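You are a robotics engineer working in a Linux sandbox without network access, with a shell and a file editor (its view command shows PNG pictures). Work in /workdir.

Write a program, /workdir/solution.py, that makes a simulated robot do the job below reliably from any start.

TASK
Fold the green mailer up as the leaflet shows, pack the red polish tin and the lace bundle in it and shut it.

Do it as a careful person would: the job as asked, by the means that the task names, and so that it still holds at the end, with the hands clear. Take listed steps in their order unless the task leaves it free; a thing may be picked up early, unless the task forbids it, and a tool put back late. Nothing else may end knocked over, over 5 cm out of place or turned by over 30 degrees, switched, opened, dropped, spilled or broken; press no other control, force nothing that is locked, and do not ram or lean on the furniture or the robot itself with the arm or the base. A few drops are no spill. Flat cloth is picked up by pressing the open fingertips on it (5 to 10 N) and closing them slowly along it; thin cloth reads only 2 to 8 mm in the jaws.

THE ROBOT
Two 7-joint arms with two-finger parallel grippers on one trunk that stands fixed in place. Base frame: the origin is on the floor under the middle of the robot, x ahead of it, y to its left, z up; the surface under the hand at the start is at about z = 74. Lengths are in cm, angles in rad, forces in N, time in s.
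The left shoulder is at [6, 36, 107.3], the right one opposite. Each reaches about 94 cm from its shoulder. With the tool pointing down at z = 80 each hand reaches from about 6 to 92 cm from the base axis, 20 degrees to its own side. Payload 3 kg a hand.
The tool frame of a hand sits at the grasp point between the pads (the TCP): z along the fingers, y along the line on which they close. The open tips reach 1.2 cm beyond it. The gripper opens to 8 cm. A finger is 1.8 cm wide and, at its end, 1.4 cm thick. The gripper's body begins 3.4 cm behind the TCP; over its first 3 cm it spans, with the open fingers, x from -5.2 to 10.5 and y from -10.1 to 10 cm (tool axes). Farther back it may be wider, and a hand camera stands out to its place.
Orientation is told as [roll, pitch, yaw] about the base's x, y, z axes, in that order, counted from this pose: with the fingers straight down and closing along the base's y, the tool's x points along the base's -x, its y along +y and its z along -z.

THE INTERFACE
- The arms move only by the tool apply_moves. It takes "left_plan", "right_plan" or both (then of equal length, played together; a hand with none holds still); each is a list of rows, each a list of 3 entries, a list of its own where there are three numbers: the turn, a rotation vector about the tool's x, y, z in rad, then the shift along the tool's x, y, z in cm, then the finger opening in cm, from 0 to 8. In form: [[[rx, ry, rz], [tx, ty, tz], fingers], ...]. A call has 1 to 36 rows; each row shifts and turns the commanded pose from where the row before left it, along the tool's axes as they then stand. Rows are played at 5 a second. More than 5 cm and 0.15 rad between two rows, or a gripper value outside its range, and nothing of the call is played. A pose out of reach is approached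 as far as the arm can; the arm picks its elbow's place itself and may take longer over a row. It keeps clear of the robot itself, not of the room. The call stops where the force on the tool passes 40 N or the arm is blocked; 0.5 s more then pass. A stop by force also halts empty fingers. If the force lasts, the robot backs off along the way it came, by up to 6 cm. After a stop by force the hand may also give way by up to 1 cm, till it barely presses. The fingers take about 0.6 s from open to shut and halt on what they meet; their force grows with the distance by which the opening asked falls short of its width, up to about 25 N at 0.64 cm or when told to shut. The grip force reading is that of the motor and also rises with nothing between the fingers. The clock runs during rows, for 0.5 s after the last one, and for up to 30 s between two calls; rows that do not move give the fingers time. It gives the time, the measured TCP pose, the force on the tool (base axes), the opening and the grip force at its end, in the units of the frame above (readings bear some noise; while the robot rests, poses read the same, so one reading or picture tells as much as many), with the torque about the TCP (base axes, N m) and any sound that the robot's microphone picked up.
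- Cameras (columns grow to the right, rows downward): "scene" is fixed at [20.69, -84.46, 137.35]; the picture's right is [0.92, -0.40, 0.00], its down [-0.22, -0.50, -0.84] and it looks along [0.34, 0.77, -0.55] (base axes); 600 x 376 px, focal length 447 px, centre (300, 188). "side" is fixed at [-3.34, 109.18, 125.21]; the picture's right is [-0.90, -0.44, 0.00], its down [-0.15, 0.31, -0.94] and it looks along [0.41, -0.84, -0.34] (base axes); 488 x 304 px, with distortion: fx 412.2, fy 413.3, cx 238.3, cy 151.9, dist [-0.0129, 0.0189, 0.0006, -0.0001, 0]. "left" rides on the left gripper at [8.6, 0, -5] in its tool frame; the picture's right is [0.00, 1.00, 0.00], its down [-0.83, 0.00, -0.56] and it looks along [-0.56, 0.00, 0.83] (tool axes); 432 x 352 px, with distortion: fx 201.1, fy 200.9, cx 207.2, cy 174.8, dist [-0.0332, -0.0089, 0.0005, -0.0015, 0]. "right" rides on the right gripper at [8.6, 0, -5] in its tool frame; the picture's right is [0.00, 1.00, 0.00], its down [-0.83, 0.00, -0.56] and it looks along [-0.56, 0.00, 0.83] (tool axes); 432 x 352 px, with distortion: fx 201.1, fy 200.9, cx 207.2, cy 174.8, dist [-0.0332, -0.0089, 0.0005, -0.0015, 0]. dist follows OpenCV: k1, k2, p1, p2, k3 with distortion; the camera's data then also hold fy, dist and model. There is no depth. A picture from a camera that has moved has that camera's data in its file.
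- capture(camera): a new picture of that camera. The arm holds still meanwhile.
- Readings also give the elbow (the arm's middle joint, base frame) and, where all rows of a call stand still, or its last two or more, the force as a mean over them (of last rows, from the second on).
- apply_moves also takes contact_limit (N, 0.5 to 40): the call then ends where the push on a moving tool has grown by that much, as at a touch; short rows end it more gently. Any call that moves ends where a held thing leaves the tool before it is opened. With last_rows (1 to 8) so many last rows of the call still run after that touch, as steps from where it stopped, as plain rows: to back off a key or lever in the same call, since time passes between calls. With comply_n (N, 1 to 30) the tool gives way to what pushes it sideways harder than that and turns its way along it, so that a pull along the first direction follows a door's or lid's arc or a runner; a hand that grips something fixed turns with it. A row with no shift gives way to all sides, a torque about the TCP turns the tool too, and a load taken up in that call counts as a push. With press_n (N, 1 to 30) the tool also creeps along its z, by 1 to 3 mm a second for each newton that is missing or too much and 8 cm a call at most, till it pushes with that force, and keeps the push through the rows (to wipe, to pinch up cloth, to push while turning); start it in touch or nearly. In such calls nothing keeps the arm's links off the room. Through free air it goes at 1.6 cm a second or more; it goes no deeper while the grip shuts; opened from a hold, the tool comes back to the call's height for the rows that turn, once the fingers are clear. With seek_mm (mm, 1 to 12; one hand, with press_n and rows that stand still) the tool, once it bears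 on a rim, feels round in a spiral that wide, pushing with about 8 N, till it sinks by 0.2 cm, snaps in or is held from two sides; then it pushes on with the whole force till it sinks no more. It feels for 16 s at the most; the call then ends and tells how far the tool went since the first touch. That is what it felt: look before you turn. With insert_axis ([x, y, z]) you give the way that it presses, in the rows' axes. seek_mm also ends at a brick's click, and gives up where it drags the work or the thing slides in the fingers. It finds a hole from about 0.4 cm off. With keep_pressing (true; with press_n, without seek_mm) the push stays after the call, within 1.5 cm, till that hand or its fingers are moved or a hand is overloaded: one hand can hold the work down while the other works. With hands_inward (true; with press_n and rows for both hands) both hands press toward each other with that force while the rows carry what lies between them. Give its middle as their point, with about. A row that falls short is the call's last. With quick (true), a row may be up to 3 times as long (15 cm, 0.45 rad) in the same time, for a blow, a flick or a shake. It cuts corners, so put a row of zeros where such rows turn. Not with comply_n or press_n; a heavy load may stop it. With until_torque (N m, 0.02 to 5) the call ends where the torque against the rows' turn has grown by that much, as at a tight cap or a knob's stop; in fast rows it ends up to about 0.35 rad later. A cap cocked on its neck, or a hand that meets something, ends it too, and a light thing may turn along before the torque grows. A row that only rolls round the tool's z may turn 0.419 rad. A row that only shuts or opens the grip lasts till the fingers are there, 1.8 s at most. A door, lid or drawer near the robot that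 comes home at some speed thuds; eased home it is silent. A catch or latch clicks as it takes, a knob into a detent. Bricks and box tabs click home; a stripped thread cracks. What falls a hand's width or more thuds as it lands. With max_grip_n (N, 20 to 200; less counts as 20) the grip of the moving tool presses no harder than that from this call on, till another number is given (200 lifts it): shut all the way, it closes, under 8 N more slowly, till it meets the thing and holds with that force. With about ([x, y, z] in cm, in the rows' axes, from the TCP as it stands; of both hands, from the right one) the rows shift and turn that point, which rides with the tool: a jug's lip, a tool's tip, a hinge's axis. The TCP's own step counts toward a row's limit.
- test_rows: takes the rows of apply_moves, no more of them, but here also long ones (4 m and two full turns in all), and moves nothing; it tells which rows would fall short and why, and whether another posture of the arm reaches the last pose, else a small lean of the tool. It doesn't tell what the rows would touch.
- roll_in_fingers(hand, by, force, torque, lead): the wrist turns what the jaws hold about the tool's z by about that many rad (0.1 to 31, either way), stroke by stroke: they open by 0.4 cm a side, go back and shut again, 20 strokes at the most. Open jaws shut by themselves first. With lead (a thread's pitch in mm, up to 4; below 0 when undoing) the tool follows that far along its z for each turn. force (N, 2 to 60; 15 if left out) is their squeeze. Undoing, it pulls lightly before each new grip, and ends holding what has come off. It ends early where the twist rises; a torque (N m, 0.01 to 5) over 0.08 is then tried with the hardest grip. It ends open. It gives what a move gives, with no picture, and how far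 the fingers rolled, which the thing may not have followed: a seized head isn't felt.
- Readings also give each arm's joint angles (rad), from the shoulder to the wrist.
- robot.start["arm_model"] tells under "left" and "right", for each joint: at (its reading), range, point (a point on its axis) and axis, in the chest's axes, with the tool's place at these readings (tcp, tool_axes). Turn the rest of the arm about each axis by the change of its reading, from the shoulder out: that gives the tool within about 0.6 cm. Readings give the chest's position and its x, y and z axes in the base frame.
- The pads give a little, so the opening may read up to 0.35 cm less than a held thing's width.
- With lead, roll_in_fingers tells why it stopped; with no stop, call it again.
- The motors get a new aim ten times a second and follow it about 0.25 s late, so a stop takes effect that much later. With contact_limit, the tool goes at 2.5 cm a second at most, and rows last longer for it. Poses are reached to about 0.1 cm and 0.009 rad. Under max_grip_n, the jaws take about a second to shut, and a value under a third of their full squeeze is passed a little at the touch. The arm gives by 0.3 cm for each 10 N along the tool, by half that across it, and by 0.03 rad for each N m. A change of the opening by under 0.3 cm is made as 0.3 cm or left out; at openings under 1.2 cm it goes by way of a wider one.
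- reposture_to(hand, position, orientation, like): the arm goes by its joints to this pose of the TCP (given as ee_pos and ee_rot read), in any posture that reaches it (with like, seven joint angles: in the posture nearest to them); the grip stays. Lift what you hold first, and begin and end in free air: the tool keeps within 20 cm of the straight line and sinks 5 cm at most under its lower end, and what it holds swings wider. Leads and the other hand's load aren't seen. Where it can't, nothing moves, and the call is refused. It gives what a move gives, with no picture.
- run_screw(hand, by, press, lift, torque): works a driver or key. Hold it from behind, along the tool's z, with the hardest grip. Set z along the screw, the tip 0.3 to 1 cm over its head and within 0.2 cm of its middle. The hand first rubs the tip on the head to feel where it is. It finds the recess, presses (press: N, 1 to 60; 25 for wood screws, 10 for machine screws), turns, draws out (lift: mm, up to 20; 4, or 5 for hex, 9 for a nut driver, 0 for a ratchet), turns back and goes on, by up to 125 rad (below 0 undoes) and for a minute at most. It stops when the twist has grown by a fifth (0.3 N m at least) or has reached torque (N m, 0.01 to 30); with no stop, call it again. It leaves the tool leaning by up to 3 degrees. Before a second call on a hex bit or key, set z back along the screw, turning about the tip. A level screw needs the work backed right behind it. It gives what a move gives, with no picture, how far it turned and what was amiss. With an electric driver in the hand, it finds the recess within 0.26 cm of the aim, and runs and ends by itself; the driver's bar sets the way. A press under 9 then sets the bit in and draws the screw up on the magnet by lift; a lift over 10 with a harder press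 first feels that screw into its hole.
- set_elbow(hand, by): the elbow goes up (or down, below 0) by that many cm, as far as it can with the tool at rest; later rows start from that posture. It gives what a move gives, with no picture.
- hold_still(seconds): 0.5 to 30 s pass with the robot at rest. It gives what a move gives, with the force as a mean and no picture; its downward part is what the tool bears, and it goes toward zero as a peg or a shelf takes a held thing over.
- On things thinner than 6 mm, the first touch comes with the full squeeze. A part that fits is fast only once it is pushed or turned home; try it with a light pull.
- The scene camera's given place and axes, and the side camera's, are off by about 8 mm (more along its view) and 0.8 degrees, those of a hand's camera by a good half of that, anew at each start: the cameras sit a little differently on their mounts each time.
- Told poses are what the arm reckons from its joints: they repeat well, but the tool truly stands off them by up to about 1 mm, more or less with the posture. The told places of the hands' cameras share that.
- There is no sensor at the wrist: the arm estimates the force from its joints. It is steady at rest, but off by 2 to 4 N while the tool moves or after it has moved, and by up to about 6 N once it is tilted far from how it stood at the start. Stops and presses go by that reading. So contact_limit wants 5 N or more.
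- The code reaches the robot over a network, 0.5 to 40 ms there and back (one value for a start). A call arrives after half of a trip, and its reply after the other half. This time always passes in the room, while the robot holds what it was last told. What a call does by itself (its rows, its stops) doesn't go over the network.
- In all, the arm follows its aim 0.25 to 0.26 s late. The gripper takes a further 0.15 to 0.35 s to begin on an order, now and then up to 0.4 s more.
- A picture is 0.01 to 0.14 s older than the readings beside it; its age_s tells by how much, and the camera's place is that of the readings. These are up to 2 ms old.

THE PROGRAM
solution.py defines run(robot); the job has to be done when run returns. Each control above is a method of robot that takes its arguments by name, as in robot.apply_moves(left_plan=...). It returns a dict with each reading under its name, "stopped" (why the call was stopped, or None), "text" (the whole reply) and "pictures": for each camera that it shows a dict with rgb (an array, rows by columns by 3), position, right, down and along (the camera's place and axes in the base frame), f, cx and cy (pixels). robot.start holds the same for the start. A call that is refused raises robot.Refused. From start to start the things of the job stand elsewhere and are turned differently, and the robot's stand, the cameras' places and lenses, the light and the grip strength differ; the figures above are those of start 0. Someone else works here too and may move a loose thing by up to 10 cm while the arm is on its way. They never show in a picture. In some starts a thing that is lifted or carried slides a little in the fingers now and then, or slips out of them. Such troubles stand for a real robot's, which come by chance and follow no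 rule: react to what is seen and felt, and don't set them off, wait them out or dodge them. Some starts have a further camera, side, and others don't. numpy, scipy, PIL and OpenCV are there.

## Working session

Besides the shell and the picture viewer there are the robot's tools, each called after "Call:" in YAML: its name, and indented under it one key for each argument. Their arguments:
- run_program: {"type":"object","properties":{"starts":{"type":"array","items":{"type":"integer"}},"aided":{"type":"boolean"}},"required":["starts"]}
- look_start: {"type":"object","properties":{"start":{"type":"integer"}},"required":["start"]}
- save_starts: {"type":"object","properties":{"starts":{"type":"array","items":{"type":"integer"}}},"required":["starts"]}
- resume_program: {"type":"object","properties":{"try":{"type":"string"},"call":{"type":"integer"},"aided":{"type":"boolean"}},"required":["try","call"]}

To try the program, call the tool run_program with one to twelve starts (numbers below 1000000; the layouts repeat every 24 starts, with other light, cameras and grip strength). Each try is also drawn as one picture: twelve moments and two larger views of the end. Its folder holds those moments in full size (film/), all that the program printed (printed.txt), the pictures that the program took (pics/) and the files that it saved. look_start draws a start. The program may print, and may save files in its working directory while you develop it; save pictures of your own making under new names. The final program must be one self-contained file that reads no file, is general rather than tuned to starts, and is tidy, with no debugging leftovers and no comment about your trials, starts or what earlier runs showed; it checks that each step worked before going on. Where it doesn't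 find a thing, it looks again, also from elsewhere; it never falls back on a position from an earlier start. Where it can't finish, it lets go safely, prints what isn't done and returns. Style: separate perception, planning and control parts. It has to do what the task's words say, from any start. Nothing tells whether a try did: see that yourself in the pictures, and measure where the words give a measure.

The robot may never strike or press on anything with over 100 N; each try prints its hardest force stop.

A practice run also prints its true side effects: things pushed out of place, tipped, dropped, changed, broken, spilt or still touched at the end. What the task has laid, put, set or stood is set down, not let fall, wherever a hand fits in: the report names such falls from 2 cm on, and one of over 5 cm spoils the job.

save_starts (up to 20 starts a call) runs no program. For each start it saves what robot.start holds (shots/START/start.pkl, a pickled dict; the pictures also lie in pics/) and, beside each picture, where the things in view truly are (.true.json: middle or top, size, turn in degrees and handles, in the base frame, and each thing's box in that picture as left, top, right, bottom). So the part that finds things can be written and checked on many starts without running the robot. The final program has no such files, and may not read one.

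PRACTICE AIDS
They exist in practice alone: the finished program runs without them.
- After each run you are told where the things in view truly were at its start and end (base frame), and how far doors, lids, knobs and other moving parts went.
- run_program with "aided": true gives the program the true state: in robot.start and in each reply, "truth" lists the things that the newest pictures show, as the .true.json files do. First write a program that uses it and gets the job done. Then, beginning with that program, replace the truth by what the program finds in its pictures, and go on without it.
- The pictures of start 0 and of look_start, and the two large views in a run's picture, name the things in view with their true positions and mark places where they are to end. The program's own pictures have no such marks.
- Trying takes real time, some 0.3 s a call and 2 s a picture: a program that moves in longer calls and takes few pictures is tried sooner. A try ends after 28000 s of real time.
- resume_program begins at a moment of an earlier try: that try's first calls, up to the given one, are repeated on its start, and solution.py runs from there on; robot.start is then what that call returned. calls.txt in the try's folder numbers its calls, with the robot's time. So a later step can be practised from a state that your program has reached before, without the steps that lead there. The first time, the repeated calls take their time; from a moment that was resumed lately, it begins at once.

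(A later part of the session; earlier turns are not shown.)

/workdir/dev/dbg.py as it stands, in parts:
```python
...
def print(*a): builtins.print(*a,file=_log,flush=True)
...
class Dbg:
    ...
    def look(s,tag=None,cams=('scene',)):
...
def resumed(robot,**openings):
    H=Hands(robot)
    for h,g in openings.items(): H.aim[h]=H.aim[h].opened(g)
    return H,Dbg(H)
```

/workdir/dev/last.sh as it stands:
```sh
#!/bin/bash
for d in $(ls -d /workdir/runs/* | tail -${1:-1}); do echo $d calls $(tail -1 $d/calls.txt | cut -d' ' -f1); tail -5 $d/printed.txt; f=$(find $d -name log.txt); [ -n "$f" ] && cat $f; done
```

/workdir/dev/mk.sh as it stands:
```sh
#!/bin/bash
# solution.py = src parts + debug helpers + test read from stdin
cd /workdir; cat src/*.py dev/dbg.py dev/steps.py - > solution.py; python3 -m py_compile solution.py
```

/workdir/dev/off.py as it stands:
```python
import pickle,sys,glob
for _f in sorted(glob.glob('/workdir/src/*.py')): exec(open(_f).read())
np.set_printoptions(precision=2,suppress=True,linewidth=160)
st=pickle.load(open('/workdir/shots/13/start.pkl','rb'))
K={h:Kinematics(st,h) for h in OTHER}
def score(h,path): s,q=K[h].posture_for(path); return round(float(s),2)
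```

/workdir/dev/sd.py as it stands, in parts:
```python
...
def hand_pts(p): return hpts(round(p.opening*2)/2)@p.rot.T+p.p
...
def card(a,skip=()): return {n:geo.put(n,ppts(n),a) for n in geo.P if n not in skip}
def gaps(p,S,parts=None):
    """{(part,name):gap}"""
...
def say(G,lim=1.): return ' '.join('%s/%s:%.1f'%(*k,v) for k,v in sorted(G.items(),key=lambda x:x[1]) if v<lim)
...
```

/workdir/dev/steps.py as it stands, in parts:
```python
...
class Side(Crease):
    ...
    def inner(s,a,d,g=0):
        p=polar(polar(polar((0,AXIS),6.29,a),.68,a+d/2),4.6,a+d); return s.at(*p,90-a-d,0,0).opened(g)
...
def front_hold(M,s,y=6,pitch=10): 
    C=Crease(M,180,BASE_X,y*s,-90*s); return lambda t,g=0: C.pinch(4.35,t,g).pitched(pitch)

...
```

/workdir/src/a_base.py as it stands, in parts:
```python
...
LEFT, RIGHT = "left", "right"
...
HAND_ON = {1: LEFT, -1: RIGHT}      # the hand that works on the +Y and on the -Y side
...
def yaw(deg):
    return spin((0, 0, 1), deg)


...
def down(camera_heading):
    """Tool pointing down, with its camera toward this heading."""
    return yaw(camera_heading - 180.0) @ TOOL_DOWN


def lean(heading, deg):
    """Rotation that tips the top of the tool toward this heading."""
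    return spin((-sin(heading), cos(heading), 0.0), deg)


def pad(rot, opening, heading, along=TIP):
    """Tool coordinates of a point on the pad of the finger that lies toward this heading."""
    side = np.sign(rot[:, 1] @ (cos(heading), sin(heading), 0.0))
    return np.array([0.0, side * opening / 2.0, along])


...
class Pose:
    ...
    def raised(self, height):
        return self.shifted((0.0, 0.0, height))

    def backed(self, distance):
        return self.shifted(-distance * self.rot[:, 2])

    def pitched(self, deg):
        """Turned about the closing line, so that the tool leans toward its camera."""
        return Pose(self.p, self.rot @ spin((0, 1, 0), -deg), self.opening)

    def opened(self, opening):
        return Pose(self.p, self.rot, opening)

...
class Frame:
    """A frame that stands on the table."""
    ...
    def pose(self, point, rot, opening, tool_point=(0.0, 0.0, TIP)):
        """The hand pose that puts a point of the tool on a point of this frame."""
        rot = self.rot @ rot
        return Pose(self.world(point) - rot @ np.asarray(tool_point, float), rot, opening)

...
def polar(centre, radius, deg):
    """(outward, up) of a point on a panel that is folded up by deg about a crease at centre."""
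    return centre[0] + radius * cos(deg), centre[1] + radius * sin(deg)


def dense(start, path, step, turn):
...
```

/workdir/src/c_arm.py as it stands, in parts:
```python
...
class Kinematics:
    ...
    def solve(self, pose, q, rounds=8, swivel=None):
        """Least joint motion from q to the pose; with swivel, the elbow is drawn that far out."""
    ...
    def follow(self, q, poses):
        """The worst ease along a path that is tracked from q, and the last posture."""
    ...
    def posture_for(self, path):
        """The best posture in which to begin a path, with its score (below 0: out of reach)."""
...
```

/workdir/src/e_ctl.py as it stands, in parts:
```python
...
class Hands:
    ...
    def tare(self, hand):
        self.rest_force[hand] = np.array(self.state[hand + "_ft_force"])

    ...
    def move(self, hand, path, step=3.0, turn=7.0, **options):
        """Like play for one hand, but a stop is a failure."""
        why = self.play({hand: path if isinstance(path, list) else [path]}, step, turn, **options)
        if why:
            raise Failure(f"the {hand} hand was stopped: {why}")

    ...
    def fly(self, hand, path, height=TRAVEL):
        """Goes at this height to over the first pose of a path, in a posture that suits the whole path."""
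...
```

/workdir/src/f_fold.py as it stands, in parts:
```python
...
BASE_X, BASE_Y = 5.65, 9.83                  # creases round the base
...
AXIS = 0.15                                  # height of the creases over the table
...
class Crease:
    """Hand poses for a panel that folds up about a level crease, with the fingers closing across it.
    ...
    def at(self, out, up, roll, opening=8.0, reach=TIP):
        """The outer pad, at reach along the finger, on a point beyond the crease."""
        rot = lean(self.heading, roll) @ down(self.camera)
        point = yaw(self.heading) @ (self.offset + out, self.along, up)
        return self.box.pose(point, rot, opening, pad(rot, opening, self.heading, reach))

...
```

```bash
cd /workdir
cat >> dev/steps.py <<'E'

def lid_hold(M,s):
    """pinch on the lid's upper corner on side s"""
    C=Crease(M,0,BASE_X,7.9*s,-90*s)
    return lambda t,l,g=0: C.at(*polar(polar((0,AXIS),6.3,t),10.1,t+l),90-t-l,0,0).opened(g).pitched(-45)

def roller(M,s):
    def P(x,y,z,roll,psi=0,g=8):
        rot=yaw(-psi*s)@lean(180,roll)@down(-90*s)
        return M.pose((x,y*s,z),rot,g,pad(rot,g,-psi*s))
    return P
ROLL1=((-3,19,9.5,25),(-3,9.5,9.5,25),(-3,6.8,8.8,25),(-3,5.4,7.5,25),(1.45,5.4,7.5,25),(1.6,5.4,5.6,22),(1.7,5.9,4.4,20),(1.7,7.0,4.4,20),(1.7,7.6,4.4,20))
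E
cat > tmp/t.py <<'E'
exec(open('/workdir/dev/sd.py').read()); exec(open('/workdir/dev/steps.py').read())
A=lid_hold(O,-1)
for t,l,g in ((60,7,8),(60,7,0),(91,-14,0)): print(say(gaps(A(t,l,g),dict(card(dict(fw=60,bw=t,lid=l,rbe=80,rfe=80,row=58,riw=12,rwt=10)),H=hand_pts(Side(O,1,0,180).inner(88,0)))),2))
P=roller(O,1)
for q,(fw,a,d) in zip(ROLL1+((0,7.6,4.4,20,30),(0,7.9,4,12,60,7),(0,8.2,3,0,90,4)),((56,41,23),(56,80,40),(56,90,55),(56,90,80),(90,90,80),(90,90,105),(90,90,130),(90,90,150),(90,90,160),(90,90,160),(90,90,160),(90,90,165))):
    print(q,say(gaps(P(*q),dict(card(dict(fw=fw,bw=91,lid=-14,lbe=88,lfe=88,low=a,liw=d*.7,lwt=d*.3)),H=hand_pts(A(91,-14)))),1))
for x0,y0,a in ((44,8,0),(52,8,15),(44,0,0)):
  M=Frame((x0,y0,74),a)
  for s in (1,-1):
    P=roller(M,s); A=lid_hold(M,-s); print(s,score(HAND_ON[s],[P(*q) for q in ROLL1+((0,8.2,3,0,90,4),)]),score(HAND_ON[-s],[A(60,7).backed(6),A(60,7),A(91,-14)]))
E
python3 tmp/t.py; grep -n . runs/038_start13/calls.txt | tail -22 | tr '\n' ';'
```

```text
body/tf:0.2 blk/rlw:0.8 body/rlw:1.2 cam/tf:1.4 blk/tf:1.7
f+/lid:-0.2 f+/tf:-0.2 f+/rlw:-0.2 f-/tf:-0.1 f-/rlw:-0.1 f-/lid:-0.1 body/tf:0.2 blk/rlw:0.8 body/rlw:1.2 cam/tf:1.4 blk/tf:1.7
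f+/rlw:-0.2 f+/lid:-0.2 f+/tf:-0.2 f-/rlw:-0.1 f-/tf:-0.1 f-/lid:-0.1 body/tf:0.2 blk/rlw:0.8 body/rlw:1.2 cam/tf:1.4 blk/tf:1.7
(-3, 19, 9.5, 25) f-/liw:0.3
(-3, 9.5, 9.5, 25) f-/liw:-0.4
(-3, 6.8, 8.8, 25) f-/liw:-0.3 f+/fw:0.8
(-3, 5.4, 7.5, 25) f-/liw:-0.2
(1.45, 5.4, 7.5, 25) f-/liw:-0.3 f+/fw:0.1
(1.6, 5.4, 5.6, 22) f-/liw:-0.4 f+/fw:0.1 body/liw:0.9 body/fw:1.0
(1.7, 5.9, 4.4, 20) f-/liw:-0.1 body/fw:0.1 f+/fw:0.2 body/lid:0.5 body/llw:0.5 body/liw:0.5 blk/lwt:0.6 blk/liw:0.6 cam/fw:0.8 blk/low:1.0 blk/fw:1.0
(1.7, 7.0, 4.4, 20) f-/liw:-0.0 body/lwt:-0.0 body/liw:-0.0 body/fw:0.1 f+/fw:0.2 body/lfe:0.2 body/llw:0.3 body/lid:0.4 body/low:0.5 blk/lwt:0.6 blk/liw:0.6 f+/liw:0.6 cam/fw:0.8 blk/low:1.0 blk/fw:1.0
(1.7, 7.6, 4.4, 20) body/lwt:-0.3 body/liw:-0.3 f-/liw:0.0 body/low:0.1 body/fw:0.1 f+/fw:0.2 body/lfe:0.2 body/llw:0.3 body/lid:0.4 f+/liw:0.5 blk/lwt:0.6 blk/liw:0.6 f-/lwt:0.7 cam/fw:0.8 f+/lfe:0.9 f-/lbe:0.9 blk/low:1.0 blk/fw:1.0
(0, 7.6, 4.4, 20, 30) f-/liw:0.1 body/lwt:0.3 body/liw:0.3 f-/lwt:0.3 body/low:0.5 body/fw:0.6 f-/low:0.7 body/lfe:0.8
(0, 7.9, 4, 12, 60, 7) f-/liw:-0.1 f-/lwt:0.3 f-/low:0.6 f-/lbe:0.7 body/lwt:0.9 body/liw:0.9
(0, 8.2, 3, 0, 90, 4) f-/liw:-0.1 blk/llw:0.5 blk/lid:0.5 body/lwt:0.6 body/liw:0.6 f-/lwt:1.0
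1 -0.06 0.6
-1 -0.02 0.64
1 -0.01 0.64
-1 -0.05 0.64
1 -0.01 0.67
-1 -0.01 0.67
307:307 342.5 s apply_moves;308:308 342.5 s capture;309:309 344.6 s apply_moves;310:310 344.6 s capture;311:311 344.6 s capture;312:312 346.8 s apply_moves;313:313 346.8 s capture;314:314 346.8 s capture;315:315 349.3 s apply_moves;316:316 352.2 s apply_moves;317:317 352.2 s capture;318:318 352.2 s capture;319:319 353.5 s apply_moves;320:320 353.5 s capture;321:321 353.5 s capture;322:322 354.6 s apply_moves;323:323 354.7 s capture;324:324 354.7 s capture;325:325 356.1 s apply_moves;326:326 356.1 s capture;327:327 356.1 s capture;328:328 357.2 s apply_moves;
```

```bash
cd /workdir; cat > tmp/t.py <<'E'
exec(open('/workdir/dev/sd.py').read()); exec(open('/workdir/dev/steps.py').read())
print(K[LEFT].limits.T)
rng=np.random.default_rng(0)
def best(h,path,n=60):
    a=K[h]; out=[]; ps=dense(path[0],path,8,20)
    for i in range(n):
        q,e,_=a.solve(path[0],rng.uniform(*a.limits.T),40)
        if e<2e-3: out.append((a.follow(q,ps)[0],q,a.follow(q,ps)[1]))
    return sorted(out,key=lambda x:-x[0])[:3]
M=Frame((44,8,74),0); P=roller(M,1)
path=[P(*q) for q in ROLL1+((0,8.2,3,0,90,4),)]
for b in best(LEFT,path): print(round(b[0],2),b[1],b[2])
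for p in (path[0],path[3],path[8],path[-1]): print(K[LEFT].posture_for([p]), best(LEFT,[p])[0][:2])
E
python3 tmp/t.py
```

```text
[[-2.86 -1.73 -2.86  0.1  -2.86 -0.58 -3.65]
 [ 2.86  1.73  2.86  3.04  2.86  3.12  2.08]]
-0.0 [-1.41 -0.29  1.96  2.72  2.83  0.06 -0.64] [-1.39 -0.34  2.08  2.64  2.86 -0.01 -0.53]
-0.01 [ 2.03  0.5  -1.26  2.82  2.35  0.2   0.12] [ 1.93  0.46 -0.97  2.64  2.32 -0.01  0.31]
-0.01 [ 1.72  0.28 -1.18  2.72  2.86  0.05 -0.69] [ 1.76  0.34 -1.06  2.64  2.86 -0.01 -0.53]
(np.float64(0.320120456346118), array([-1.51,  0.37,  1.5 ,  2.89, -2.18,  0.4 , -2.67])) (np.float64(0.2717542294684261), array([ 1.4 , -1.27, -1.79,  3.02, -2.21,  1.15, -3.27]))
(np.float64(0.43484112434869027), array([-0.61,  0.39,  1.1 ,  2.71, -1.92,  0.54, -2.47])) (np.float64(0.5491383151095954), array([-0.82,  0.64,  1.28,  2.74, -1.95,  0.77, -2.58]))
(np.float64(0.5672488396769824), array([-0.79,  0.73,  1.1 ,  2.61, -1.93,  0.71, -2.76])) (np.float64(0.6601927130561438), array([-0.89,  0.87,  1.17,  2.63, -1.97,  0.84, -2.82]))
(np.float64(0.5683575858730597), array([-0.87,  0.79,  1.1 ,  2.51, -1.34,  0.71,  1.33])) (np.float64(0.7008970212092703), array([ 2.06, -1.26, -1.86,  2.5 , -1.6 ,  1.15,  1.38]))
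```

```bash
cd /workdir; sed -i 's/rot=yaw(-psi\*s)@lean(180,roll)@down(-90\*s)/rot=yaw(-psi*s)@lean(180,roll)@down(90*s)/' dev/steps.py; cat > tmp/t.py <<'E'
exec(open('/workdir/dev/sd.py').read()); exec(open('/workdir/dev/steps.py').read())
A=lid_hold(O,-1); P=roller(O,1)
for q,(fw,a,d) in zip(ROLL1,((56,41,23),(56,80,40),(56,90,55),(56,90,80),(90,90,80),(90,90,105),(90,90,130),(90,90,150),(90,90,160))):
    print(q,say(gaps(P(*q),dict(card(dict(fw=fw,bw=91,lid=-14,lbe=88,lfe=88,low=a,liw=d*.7,lwt=d*.3)),H=hand_pts(A(91,-14)))),.5))
for x0,y0,a in ((44,6,0),(52,8,15),(44,0,0),(44,14,0)):
  M=Frame((x0,y0,74),a)
  print([score(HAND_ON[s],[roller(M,s)(*q) for q in ROLL1]) for s in (1,-1)])
E
python3 tmp/t.py; dev/mk.sh <<'E'
@guarded
def run(robot):
    H,D=resumed(robot,left=0,right=0); s=1; me,ot=LEFT,RIGHT; M=D.look('s',('scene','left','right')); F=front_hold(M,s,7,12)
    H.move(ot,[F(t) for t in (84,76,68)],1,4); p=F(68,4); H.move(ot,[p,p,p,p.backed(5)]); M=D.look('front free',('scene','right'))
    A=lid_hold(M,-s); H.fly(ot,[A(60,7,8).backed(6),A(60,7),A(91,-14)]); H.move(ot,A(60,7,8).backed(6)); H.tare(ot); H.move(ot,A(60,7,8),1.5); D.look('astride',('scene','right'))
    H.move(ot,[A(60,7,g) for g in (6,4,2,1.5,0,0,0,0)]); D.look('lid held',('scene','right'))
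    H.move(ot,[A(t,l) for t,l in ((68,4),(76,0),(84,-6),(91,-14))],1,4); M=D.look('back up',('scene','right'))
    p=H.aim[me].opened(8); H.move(me,[p]*3+[p.raised(5)]); D.look('released',('scene','left'))
    P=roller(M,s); H.fly(me,[P(*q) for q in ROLL1],93); H.tare(me)
    for q in ROLL1+((1.7,7.9,4.4,20),(1.7,8.2,4.4,20),(1.7,8.5,4.4,20)):
        H.move(me,P(*q),.7 if q[1]<18 else 2); D.look(q,('scene','left')); print('    ',H.state['text'][-150:] if 'click' in H.state['text'] else '')
E
```

```text
(-3, 19, 9.5, 25) f+/liw:0.3
(-3, 9.5, 9.5, 25) f+/liw:-0.4
(-3, 6.8, 8.8, 25) f+/liw:-0.3
(-3, 5.4, 7.5, 25) f+/liw:-0.2
(1.45, 5.4, 7.5, 25) f+/liw:-0.3 f-/fw:0.1
(1.6, 5.4, 5.6, 22) f+/liw:-0.4 f-/fw:0.1
(1.7, 5.9, 4.4, 20) f+/liw:-0.1 body/fw:0.1 f-/fw:0.2 body/lid:0.5 body/llw:0.5
(1.7, 7.0, 4.4, 20) f+/liw:-0.0 body/lwt:-0.0 body/liw:-0.0 body/fw:0.1 f-/fw:0.2 body/lfe:0.2 body/llw:0.3 body/lid:0.4
(1.7, 7.6, 4.4, 20) body/lwt:-0.3 body/liw:-0.3 f+/liw:0.0 body/low:0.1 body/fw:0.1 f-/fw:0.2 body/lfe:0.2 body/llw:0.3 body/lid:0.4
[0.15, 0.33]
[0.26, 0.45]
[0.22, 0.22]
[0.31, 0.5]
```

Call:
resume_program:
  try: "038_start13"
  call: 311
  aided: true

```text
start 13: the program ran to its end; ended at 400 s after 65 calls; force stops 0; side effects: wm box front is still touched; wm box lid is still touched; wm box flap is still touched; wm box left inner is still touched; picture: runs/039_start13/film.png
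truly, at the start (base frame, cm): green mailer middle [51.3, 9.3, 74.1], turned -83.0 degrees; red polish tin middle [58.0, 37.8, 75.0], turned -47.0 degrees; green mailer inside top [51.7, 9.4, 74.3], turned -83.0 degrees; lace bundle middle [46.5, -24.9, 74.8], turned -71.0 degrees; green mailer right back ear middle [61.3, -1.5, 74.1], turned to 0.0 degrees (shut 90.0, open 0.0); green mailer right inner wall middle [53.7, -10.4, 74.1], turned to 0.0 degrees (shut 90.0, open 0.0); green mailer right wall top middle [53.3, -7.0, 74.1], turned to 0.0 degrees (shut 90.0, open 0.0); green mailer right lid wing middle [70.0, 0.5, 74.1], turned to 0.0 degrees (shut 90.0, open 0.0); green mailer right outer wall middle [52.8, -3.6, 74.1], turned to -0.0 degrees (shut 90.0, open 0.0); green mailer left inner wall middle [48.8, 29.1, 74.1], turned to 0.0 degrees (shut 90.0, open 0.0); green mailer left wall top middle [49.2, 25.7, 74.1], turned to 0.0 degrees (shut 90.0, open 0.0); green mailer left back ear middle [58.4, 22.3, 74.1], turned to 0.0 degrees (shut 90.0, open 0.0); green mailer left outer wall middle [49.7, 22.2, 74.1], turned to -0.0 degrees (shut 90.0, open 0.0); leaflet middle [84.8, -32.5, 87.3], turned -77.0 degrees; green mailer left lid wing middle [67.3, 22.4, 74.1], turned to 0.0 degrees (shut 90.0, open 0.0); green mailer right front ear middle [44.1, -3.6, 74.1], turned to -0.0 degrees (shut 90.0, open 0.0)
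truly, at the end (base frame, cm): green mailer middle [46.9, 3.5, 74.2], turned -100.0 degrees; red polish tin middle [58.0, 37.8, 75.0], turned -47.0 degrees; green mailer inside top [47.3, 3.4, 74.3], turned -100.0 degrees; lace bundle middle [47.3, -26.4, 74.8], turned -75.0 degrees; green mailer left front ear middle [40.5, 14.3, 77.1], turned to 88.7 degrees (shut 90.0, open 0.0); green mailer right lid wing middle [51.6, -8.4, 85.9], turned to -17.1 degrees (shut 90.0, open 0.0); green mailer left inner wall middle [48.3, 11.6, 77.4], turned to 62.5 degrees (shut 90.0, open 0.0); green mailer left outer wall middle [48.6, 13.2, 77.3], turned to 89.1 degrees (shut 90.0, open 0.0); green mailer left wall top middle [48.6, 12.9, 80.4], turned to 98.4 degrees (shut 90.0, open 0.0); green mailer tuck flap middle [53.7, 2.3, 94.2], turned to -1.5 degrees (shut 90.0, open 0.0); green mailer front wall middle [38.3, 5.0, 74.7], turned to 9.6 degrees (shut 90.0, open 0.0); green mailer lid middle [52.9, 2.4, 85.9], turned to -6.1 degrees (shut 90.0, open 0.0); green mailer left back ear middle [51.6, 12.3, 77.1], turned to 89.5 degrees (shut 90.0, open 0.0); green mailer back wall middle [52.4, 2.5, 77.3], turned to 90.9 degrees (shut 90.0, open 0.0); green mailer right back ear middle [48.5, -7.9, 77.1], turned to 54.9 degrees (shut 90.0, open 0.0); green mailer left lid wing middle [54.8, 13.3, 86.0], turned to -1.0 degrees (shut 90.0, open 0.0)
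truly, parts that move: green mailer right back ear turns from 90 (shut) to 0 (open) degrees: 0 at the start, 0 to 55.2 on the way, 54.9 at the end; green mailer right inner wall turns from 90 (shut) to 0 (open) degrees: 0 at the start, 0 to 0.2 on the way, 0.2 at the end; green mailer right wall top turns from 90 (shut) to 0 (open) degrees: 0 at the start, 0 to 0.4 on the way, 0.4 at the end; green mailer right lid wing turns from 90 (shut) to 0 (open) degrees: 0 at the start, -17.3 to 0 on the way, -17.1 at the end; green mailer right outer wall turns from 90 (shut) to 0 (open) degrees: -0 at the start, -0 to 1.9 on the way, 1.6 at the end; green mailer left inner wall turns from 90 (shut) to 0 (open) degrees: 0 at the start, 0 to 62.5 on the way, 62.5 at the end; green mailer left wall top turns from 90 (shut) to 0 (open) degrees: 0 at the start, 0 to 98.4 on the way, 98.4 at the end; green mailer left back ear turns from 90 (shut) to 0 (open) degrees: 0 at the start, 0 to 106.9 on the way, 89.5 at the end
```

```bash
cd /workdir; dev/last.sh
```

```text
/workdir/runs/039_start13 calls 376
s | bw=54 fw=90 lbe=86 lfe=89 low=85 lwt=4 rbe=55 rfe=54 | 44.2 6.0 z74.2 yaw-1 tilt0 | L[-1  4  3]/0.29 R[-1 -4 -1]/0.29 t345
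front free | bw=54 fw=61 lbe=68 lfe=71 lid=6 liw=15 low=58 lwt=13 rbe=55 rfe=54 row=2 | 44.2 3.2 z74.5 yaw-1 tilt2 | L[ 0  2 -1]/0.29 R[ 1  0 -1]/4.00 t348
   fly right 0.58 -0.02 [-0.39 -0.16  0.2   2.24  0.73  1.61  1.36]
astride | bw=54 fw=61 lbe=66 lfe=69 lid=6 liw=16 low=56 lwt=14 rbe=55 rlw=-17 | 44.2 3.0 z74.6 yaw-1 tilt2 | L[-1  2  0]/0.29 R[0 0 0]/7.99 t364
lid held | bw=60 fw=61 lbe=69 lfe=70 lid=7 liw=16 low=56 lwt=14 rbe=55 rlw=-17 | 44.2 3.0 z74.6 yaw-1 tilt2 | L[0 2 0]/0.29 R[0 1 1]/0.29 t366
back up | bw=77 fw=60 lbe=80 lfe=71 lid=2 liw=14 low=58 lwt=14 rbe=55 rlw=-17 | 43.5 3.2 z74.6 yaw-3 tilt2 | L[-2  2  0]/0.32 R[ 2 -2 -1]/0.32 t368
released | bw=70 lbe=66 lfe=58 lid=5 liw=12 low=42 lwt=11 rbe=55 rlw=-17 | 42.4 3.2 z74.6 yaw-2 tilt2 | L[2 1 0]/7.99 R[ 0 -1 -1]/0.29 t370
   fly left 0.29 -0.21 [-1.99  1.46  2.07  2.63 -1.34  1.36 -0.9 ]
(-3, 19, 9.5, 25) | bw=68 lbe=64 lfe=57 lid=7 liw=12 low=41 lwt=11 rbe=55 rlw=-17 | 42.2 3.1 z74.6 yaw-2 tilt2 | L[ 0  0 -1]/7.99 R[ 1  1 -2]/0.29 t386
     
(-3, 9.5, 9.5, 25) | bw=68 fw=53 lbe=86 lfe=85 lid=7 liw=18 low=83 lwt=17 rbe=55 rlw=-17 | 42.0 2.5 z74.4 yaw-1 tilt2 | L[0 2 0]/7.99 R[ 0  1 -1]/0.29 t389
     
(-3, 6.8, 8.8, 25) | bw=68 fw=52 lbe=105 lfe=116 lid=7 liw=23 low=96 lwt=22 rbe=55 rlw=-17 | 42.1 2.5 z74.4 yaw-1 tilt2 | L[-2  4  9]/7.99 R[ 0 -1 -2]/0.29 t390
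     
(-3, 5.4, 7.5, 25) | bw=76 fw=37 lbe=107 lfe=148 lid=4 liw=31 low=94 lwt=46 rbe=55 rlw=-17 | 43.5 2.1 z74.3 yaw1 tilt1 | L[-8  6 14]/7.99 R[ 3 -4  2]/0.36 t392
     
(1.45, 5.4, 7.5, 25) | bw=91 fw=37 lbe=90 lfe=151 lid=3 liw=30 llw=-2 low=90 lwt=52 rbe=55 rlw=-17 tf=-4 | 47.7 1.9 z74.2 yaw0 tilt0 | L[-15   8  16]/7.99 R[ 6 -7  4]/0.83 t394
     
(1.6, 5.4, 5.6, 22) | bw=91 fw=17 lbe=89 lfe=92 liw=25 low=88 lwt=91 rbe=55 rlw=-17 tf=-3 | 47.9 2.5 z74.2 yaw-5 tilt0 | L[-7  4  6]/7.99 R[ 6 -2  3]/0.79 t395
     
(1.7, 5.9, 4.4, 20) | bw=91 fw=8 lbe=89 lfe=88 lid=-5 liw=32 low=88 lwt=97 rbe=55 rlw=-17 | 47.1 3.2 z74.1 yaw-10 tilt0 | L[0 2 5]/7.99 R[ 4 -2  4]/0.58 t396
     
(1.7, 7.0, 4.4, 20) | bw=91 fw=9 lbe=89 lfe=88 lid=-6 liw=37 low=88 lwt=98 rbe=55 rlw=-17 | 46.9 3.4 z74.2 yaw-10 tilt0 | L[ 1 -5  2]/7.99 R[1 1 4]/0.58 t396
     
(1.7, 7.6, 4.4, 20) | bw=91 fw=10 lbe=89 lfe=88 lid=-6 liw=45 low=89 lwt=98 rbe=55 rlw=-17 | 46.9 3.4 z74.2 yaw-10 tilt0 | L[ 0 -5  3]/7.99 R[1 3 4]/0.58 t397
     
(1.7, 7.9, 4.4, 20) | bw=91 fw=10 lbe=89 lfe=88 lid=-6 liw=50 low=89 lwt=98 rbe=55 rlw=-17 | 46.9 3.4 z74.1 yaw-10 tilt0 | L[ 2 -6  2]/7.99 R[1 3 5]/0.58 t398
     
(1.7, 8.2, 4.4, 20) | bw=91 fw=10 lbe=90 lfe=88 lid=-6 liw=57 low=89 lwt=98 rbe=55 rlw=-17 | 46.9 3.5 z74.1 yaw-10 tilt0 | L[ 2 -5  2]/7.99 R[1 3 5]/0.58 t399
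     
(1.7, 8.5, 4.4, 20) | bw=91 fw=10 lbe=90 lfe=89 lid=-6 liw=62 low=89 lwt=98 rbe=55 rlw=-17 | 46.9 3.5 z74.2 yaw-10 tilt0 | L[ 2 -6  4]/7.99 R[1 4 4]/0.58 t400
     
```

```bash
cd /workdir; ls; wc -l src/* dev/*
```

```text
__pycache__
dev
pics
runs
shots
solution.py
src
start0
tmp
  147 src/a_base.py
   72 src/c_arm.py
  114 src/e_ctl.py
   49 src/f_fold.py
   50 dev/dbg.py
   63 dev/geo.py
   29 dev/kin.py
    2 dev/last.sh
    9 dev/lay.py
  121 dev/lib0.py
    3 dev/mk.sh
   12 dev/mont.py
    6 dev/off.py
   40 dev/sd.py
  115 dev/steps.py
   12 dev/top.py
   19 dev/vis.py
  863 total
```

```bash
cd /workdir; cat src/a_base.py src/e_ctl.py src/f_fold.py
```

```text
"""Fold a flat mailer blank into a box, pack a tin and a lace bundle in it and shut it.

Units are cm, N and degrees. The mailer frame has its origin on the table under the middle of
the box's base, X toward the lid, Y to the left of X and Z up.
"""
import re

import cv2
import numpy as np
from scipy.optimize import least_squares
from scipy.spatial.transform import Rotation

LEFT, RIGHT = "left", "right"
OTHER = {LEFT: RIGHT, RIGHT: LEFT}
HAND_ON = {1: LEFT, -1: RIGHT}      # the hand that works on the +Y and on the -Y side
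TOOL_DOWN = np.diag([-1.0, 1.0, -1.0])
TIP = 1.2                           # the finger tips lie this far beyond the TCP
TRAVEL = 103.0                      # a hand at this height passes over everything on the table
PARK = {LEFT: (48.0, 42.0, 108.0), RIGHT: (48.0, -30.0, 110.0)}
FINGER = 1.4                        # thickness of a finger at its tip


class Failure(Exception):
    """A step could not be done."""


# =================================================================================== geometry

def sin(deg):
    return np.sin(np.radians(deg))


def cos(deg):
    return np.cos(np.radians(deg))


def wrap(deg):
    return (deg + 180.0) % 360.0 - 180.0


def spin(axis, deg):
    """Rotation matrix about a unit axis."""
    x, y, z = axis
    k = np.array([[0.0, -z, y], [z, 0.0, -x], [-y, x, 0.0]])
    return np.eye(3) + sin(deg) * k + (1.0 - cos(deg)) * k @ k


def yaw(deg):
    return spin((0, 0, 1), deg)


def rotvec(matrix):
    return Rotation.from_matrix(matrix).as_rotvec()


def down(camera_heading):
    """Tool pointing down, with its camera toward this heading."""
    return yaw(camera_heading - 180.0) @ TOOL_DOWN


def lean(heading, deg):
    """Rotation that tips the top of the tool toward this heading."""
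    return spin((-sin(heading), cos(heading), 0.0), deg)


def pad(rot, opening, heading, along=TIP):
    """Tool coordinates of a point on the pad of the finger that lies toward this heading."""
    side = np.sign(rot[:, 1] @ (cos(heading), sin(heading), 0.0))
    return np.array([0.0, side * opening / 2.0, along])


def lowest_tip(rot, opening):
    """Height of the lowest corner of the finger tips over the point midway between them."""
    reach = opening / 2.0 + FINGER
    return -0.88 * abs(rot[2, 0]) - reach * abs(rot[2, 1])


class Pose:
    """Where a hand is to be: TCP position, tool axes and finger opening."""

    def __init__(self, position, rot, opening):
        self.p, self.rot, self.opening = np.array(position, float), rot, float(opening)

    def shifted(self, shift):
        return Pose(self.p + shift, self.rot, self.opening)

    def raised(self, height):
        return self.shifted((0.0, 0.0, height))

    def backed(self, distance):
        return self.shifted(-distance * self.rot[:, 2])

    def pitched(self, deg):
        """Turned about the closing line, so that the tool leans toward its camera."""
        return Pose(self.p, self.rot @ spin((0, 1, 0), -deg), self.opening)

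    def opened(self, opening):
        return Pose(self.p, self.rot, opening)

    def toward(self, other, share):
        turn = Rotation.from_rotvec(rotvec(self.rot.T @ other.rot) * share).as_matrix()
        return Pose(self.p + (other.p - self.p) * share, self.rot @ turn, other.opening)

    def steps_to(self, other, step, turn):
        angle = np.degrees(np.linalg.norm(rotvec(self.rot.T @ other.rot)))
        return int(max(1, np.ceil(max(np.linalg.norm(other.p - self.p) / step, angle / turn) - 1e-6)))


class Frame:
    """A frame that stands on the table."""

    def __init__(self, origin, heading):
        self.origin, self.heading, self.rot = np.array(origin, float), float(heading), yaw(heading)

    def world(self, points):
        return np.asarray(points, float) @ self.rot.T + self.origin

    def local(self, points):
        return (np.asarray(points, float) - self.origin) @ self.rot

    def pose(self, point, rot, opening, tool_point=(0.0, 0.0, TIP)):
        """The hand pose that puts a point of the tool on a point of this frame."""
        rot = self.rot @ rot
        return Pose(self.world(point) - rot @ np.asarray(tool_point, float), rot, opening)

    def carried(self, pose, goal):
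        """A hand pose that moves along when this frame moves to the goal frame."""
        return Pose(goal.world(self.local(pose.p)), goal.rot @ self.rot.T @ pose.rot, pose.opening)

    def toward(self, other, share):
        return Frame(self.origin + (other.origin - self.origin) * share,
                     self.heading + wrap(other.heading - self.heading) * share)


def polar(centre, radius, deg):
    """(outward, up) of a point on a panel that is folded up by deg about a crease at centre."""
    return centre[0] + radius * cos(deg), centre[1] + radius * sin(deg)


def dense(start, path, step, turn):
    poses = []
    for goal in path:
        n = start.steps_to(goal, step, turn)
        poses += [start.toward(goal, (i + 1) / n) for i in range(n)]
        start = goal
    return poses


# ============================================================================ control: hands

class Hands:
    """Moves the two hands through poses in the base frame."""

    STIFFNESS = 28.0    # N for each cm that a hand is sent into what it touches

    def __init__(self, robot):
        self.robot, self.state = robot, robot.start
        self.arm = {hand: Kinematics(robot.start, hand) for hand in OTHER}
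        self.aim = {hand: self.measured(hand) for hand in OTHER}
        self.rest_force = {hand: np.zeros(3) for hand in OTHER}

    def measured(self, hand):
        rot = Rotation.from_euler("xyz", self.state[hand + "_ee_rot"]).as_matrix() @ TOOL_DOWN
        return Pose(self.state[hand + "_ee_pos"], rot, np.clip(self.opening(hand), 0.0, 8.0))

    def opening(self, hand):
        return self.state[hand + "_opening"]

    def joints(self, hand):
        return np.array(self.state[hand + "_joint angles"])

    def force(self, hand):
        return np.array(self.state[hand + "_ft_force"]) - self.rest_force[hand]

    def tare(self, hand):
        self.rest_force[hand] = np.array(self.state[hand + "_ft_force"])

    def play(self, paths, step=3.0, turn=7.0, carrying=False, **options):
        """Plays paths (hand: poses, equally many for both). Tells why it stopped early, if it did."""
        rows = {hand: [] for hand in paths}
        last = {hand: self.aim[hand] for hand in paths}
        for goals in zip(*paths.values()):
            goals = dict(zip(paths, goals))
            n = max(last[hand].steps_to(goals[hand], step, turn) for hand in paths)
            for hand in paths:
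                rows[hand] += [last[hand].toward(goals[hand], (i + 1) / n) for i in range(n)]
            last = goals
        while any(rows.values()):
            total = len(next(iter(rows.values())))
            size = -(-total // -(-total // 36))
            plans = {hand + "_plan": [self.row(hand, pose) for pose in rows[hand][:size]] for hand in paths}
            self.state = self.robot.apply_moves(**plans, **options)
            why = self.state["stopped"] or next((key for key in self.state if "out of reach" in key), None)
            if why:
                size = min(size, int(re.search(r"row (\d+)|$", why).group(1) or size))
                for hand in paths:
                    self.aim[hand] = self.measured(hand).opened(rows[hand][size - 1].opening)
                if carrying or "held thing left" not in why:
                    return why
                for hand in paths:      # a panel that springs off the pads is no reason to stop
                    rows[hand].insert(size, rows[hand][size - 1])
            rows = {hand: poses[size:] for hand, poses in rows.items()}
        return None

    def row(self, hand, pose):
        here, self.aim[hand] = self.aim[hand], pose
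        return [rotvec(here.rot.T @ pose.rot).tolist(), (here.rot.T @ (pose.p - here.p)).tolist(), pose.opening]

    def move(self, hand, path, step=3.0, turn=7.0, **options):
        """Like play for one hand, but a stop is a failure."""
        why = self.play({hand: path if isinstance(path, list) else [path]}, step, turn, **options)
        if why:
            raise Failure(f"the {hand} hand was stopped: {why}")

    def grip(self, hand, opening, **options):
        self.move(hand, self.aim[hand].opened(opening), **options)

    def press(self, hand, newtons, travel=1.2):
        """Sends the hand down (or up) until it bears on the work with this force."""
        start = self.aim[hand].p[2]
        for _ in range(8):
            missing = newtons - self.force(hand)[2]
            room = travel - (start - self.aim[hand].p[2])
            if abs(missing) < 2.5 or room < 0.05:
                break
            self.move(hand, self.aim[hand].raised(-min(room, np.clip(missing / self.STIFFNESS, -0.6, 0.6))), 0.15)
        return self.force(hand)[2] > 0.6 * newtons

    def rise(self, hand, height):
        """Straight up to this height, as far as the arm reaches."""
        if self.aim[hand].p[2] < height - 0.5:
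            self.play({hand: [self.aim[hand].raised(height - self.aim[hand].p[2])]}, 4.5)

    def park(self, hand):
        """Takes a hand up and out to its own side."""
        self.rise(hand, TRAVEL)
        here = self.aim[hand]
        self.play({hand: [Pose(PARK[hand], here.rot, here.opening)]}, 4.5)

    def fly(self, hand, path, height=TRAVEL):
        """Goes at this height to over the first pose of a path, in a posture that suits the whole path."""
        arm = self.arm[hand]
        over = path[0].raised(max(0.0, height - path[0].p[2]))
        self.rise(hand, over.p[2])
        direct, _ = arm.follow(self.joints(hand), dense(self.aim[hand], [over] + path, 8.0, 20.0))
        if direct < 0.5:
            parked = Pose(PARK[hand], over.rot, over.opening)
            score, q = arm.posture_for([parked, over] + path)
            self.trace(hand, score, direct, q)
            if max(score, direct) < 0.0:
                raise Failure(f"the {hand} hand cannot reach its work")
            if score > direct + 0.1 or direct < 0.0:
                self.park(hand)
                angles = Rotation.from_matrix(over.rot @ TOOL_DOWN.T).as_euler("xyz")
                self.state = self.robot.reposture_to(hand=hand, position=parked.p.tolist(),
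                                                     orientation=angles.tolist(), like=q.tolist())
                self.aim[hand] = self.measured(hand).opened(self.aim[hand].opening)
        self.move(hand, over, 4.5, 8.0)

    def trace(self, hand, score, direct, q): print('   fly', hand, '%.2f %.2f' % (score, direct), q)



# ======================================================================= planning: the folds

BASE_X, BASE_Y = 5.65, 9.83                  # creases round the base
WALL, ROLL, SIDE_TIP, FLAP_TIP = 6.27, 16.8, 22.8, 28.5
AXIS = 0.15                                  # height of the creases over the table


def base_hold(box, x, y, camera, tilt, opening, height=0.3):
    """Finger tips on the base of the box, the tool leaning toward its camera."""
    rot = lean(camera, tilt) @ down(camera)
    return box.pose((x, y, height - lowest_tip(rot, opening)), rot, opening)


class Crease:
    """Hand poses for a panel that folds up about a level crease, with the fingers closing across it.

    The panel lies toward heading, the crease is offset from the middle of the base, and the hand
    works at the place along (to the left of heading).
    """

    def __init__(self, box, heading, offset, along, camera):
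        self.box, self.heading, self.offset, self.along, self.camera = box, heading, offset, along, camera

    def at(self, out, up, roll, opening=8.0, reach=TIP):
        """The outer pad, at reach along the finger, on a point beyond the crease."""
        rot = lean(self.heading, roll) @ down(self.camera)
        point = yaw(self.heading) @ (self.offset + out, self.along, up)
        return self.box.pose(point, rot, opening, pad(rot, opening, self.heading, reach))

    def pad(self, radius, deg, roll, opening=8.0, reach=TIP):
        return self.at(*polar((0.0, AXIS), radius, deg), roll, opening, reach)

    def pinch(self, radius, deg, opening=0.0):
        """The fingers astride the panel, with the TCP at this radius."""
        return self.pad(radius, deg, 90.0 - deg, 0.0, 0.0).opened(opening)

    def closing(self, radius, deg):
        """From the outer pad flat on the panel to a pinch."""
        return [self.pad(radius, deg - 2.0, 90.0 - deg, opening, 0.0) for opening in (8, 6.5, 5, 3.5, 2, 1.5, 1.5)
                ] + [self.pinch(radius, deg)] * 3


def tilted(box, pose, heading, offset, deg):
    """A hand pose turned about a line on the table, so that what lies toward heading rises."""
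    turn = lean(box.heading + heading, -deg)
    pivot = box.world(yaw(heading) @ (offset, 0.0, 0.0))
    return Pose(pivot + turn @ (pose.p - pivot), turn @ pose.rot, pose.opening)
```

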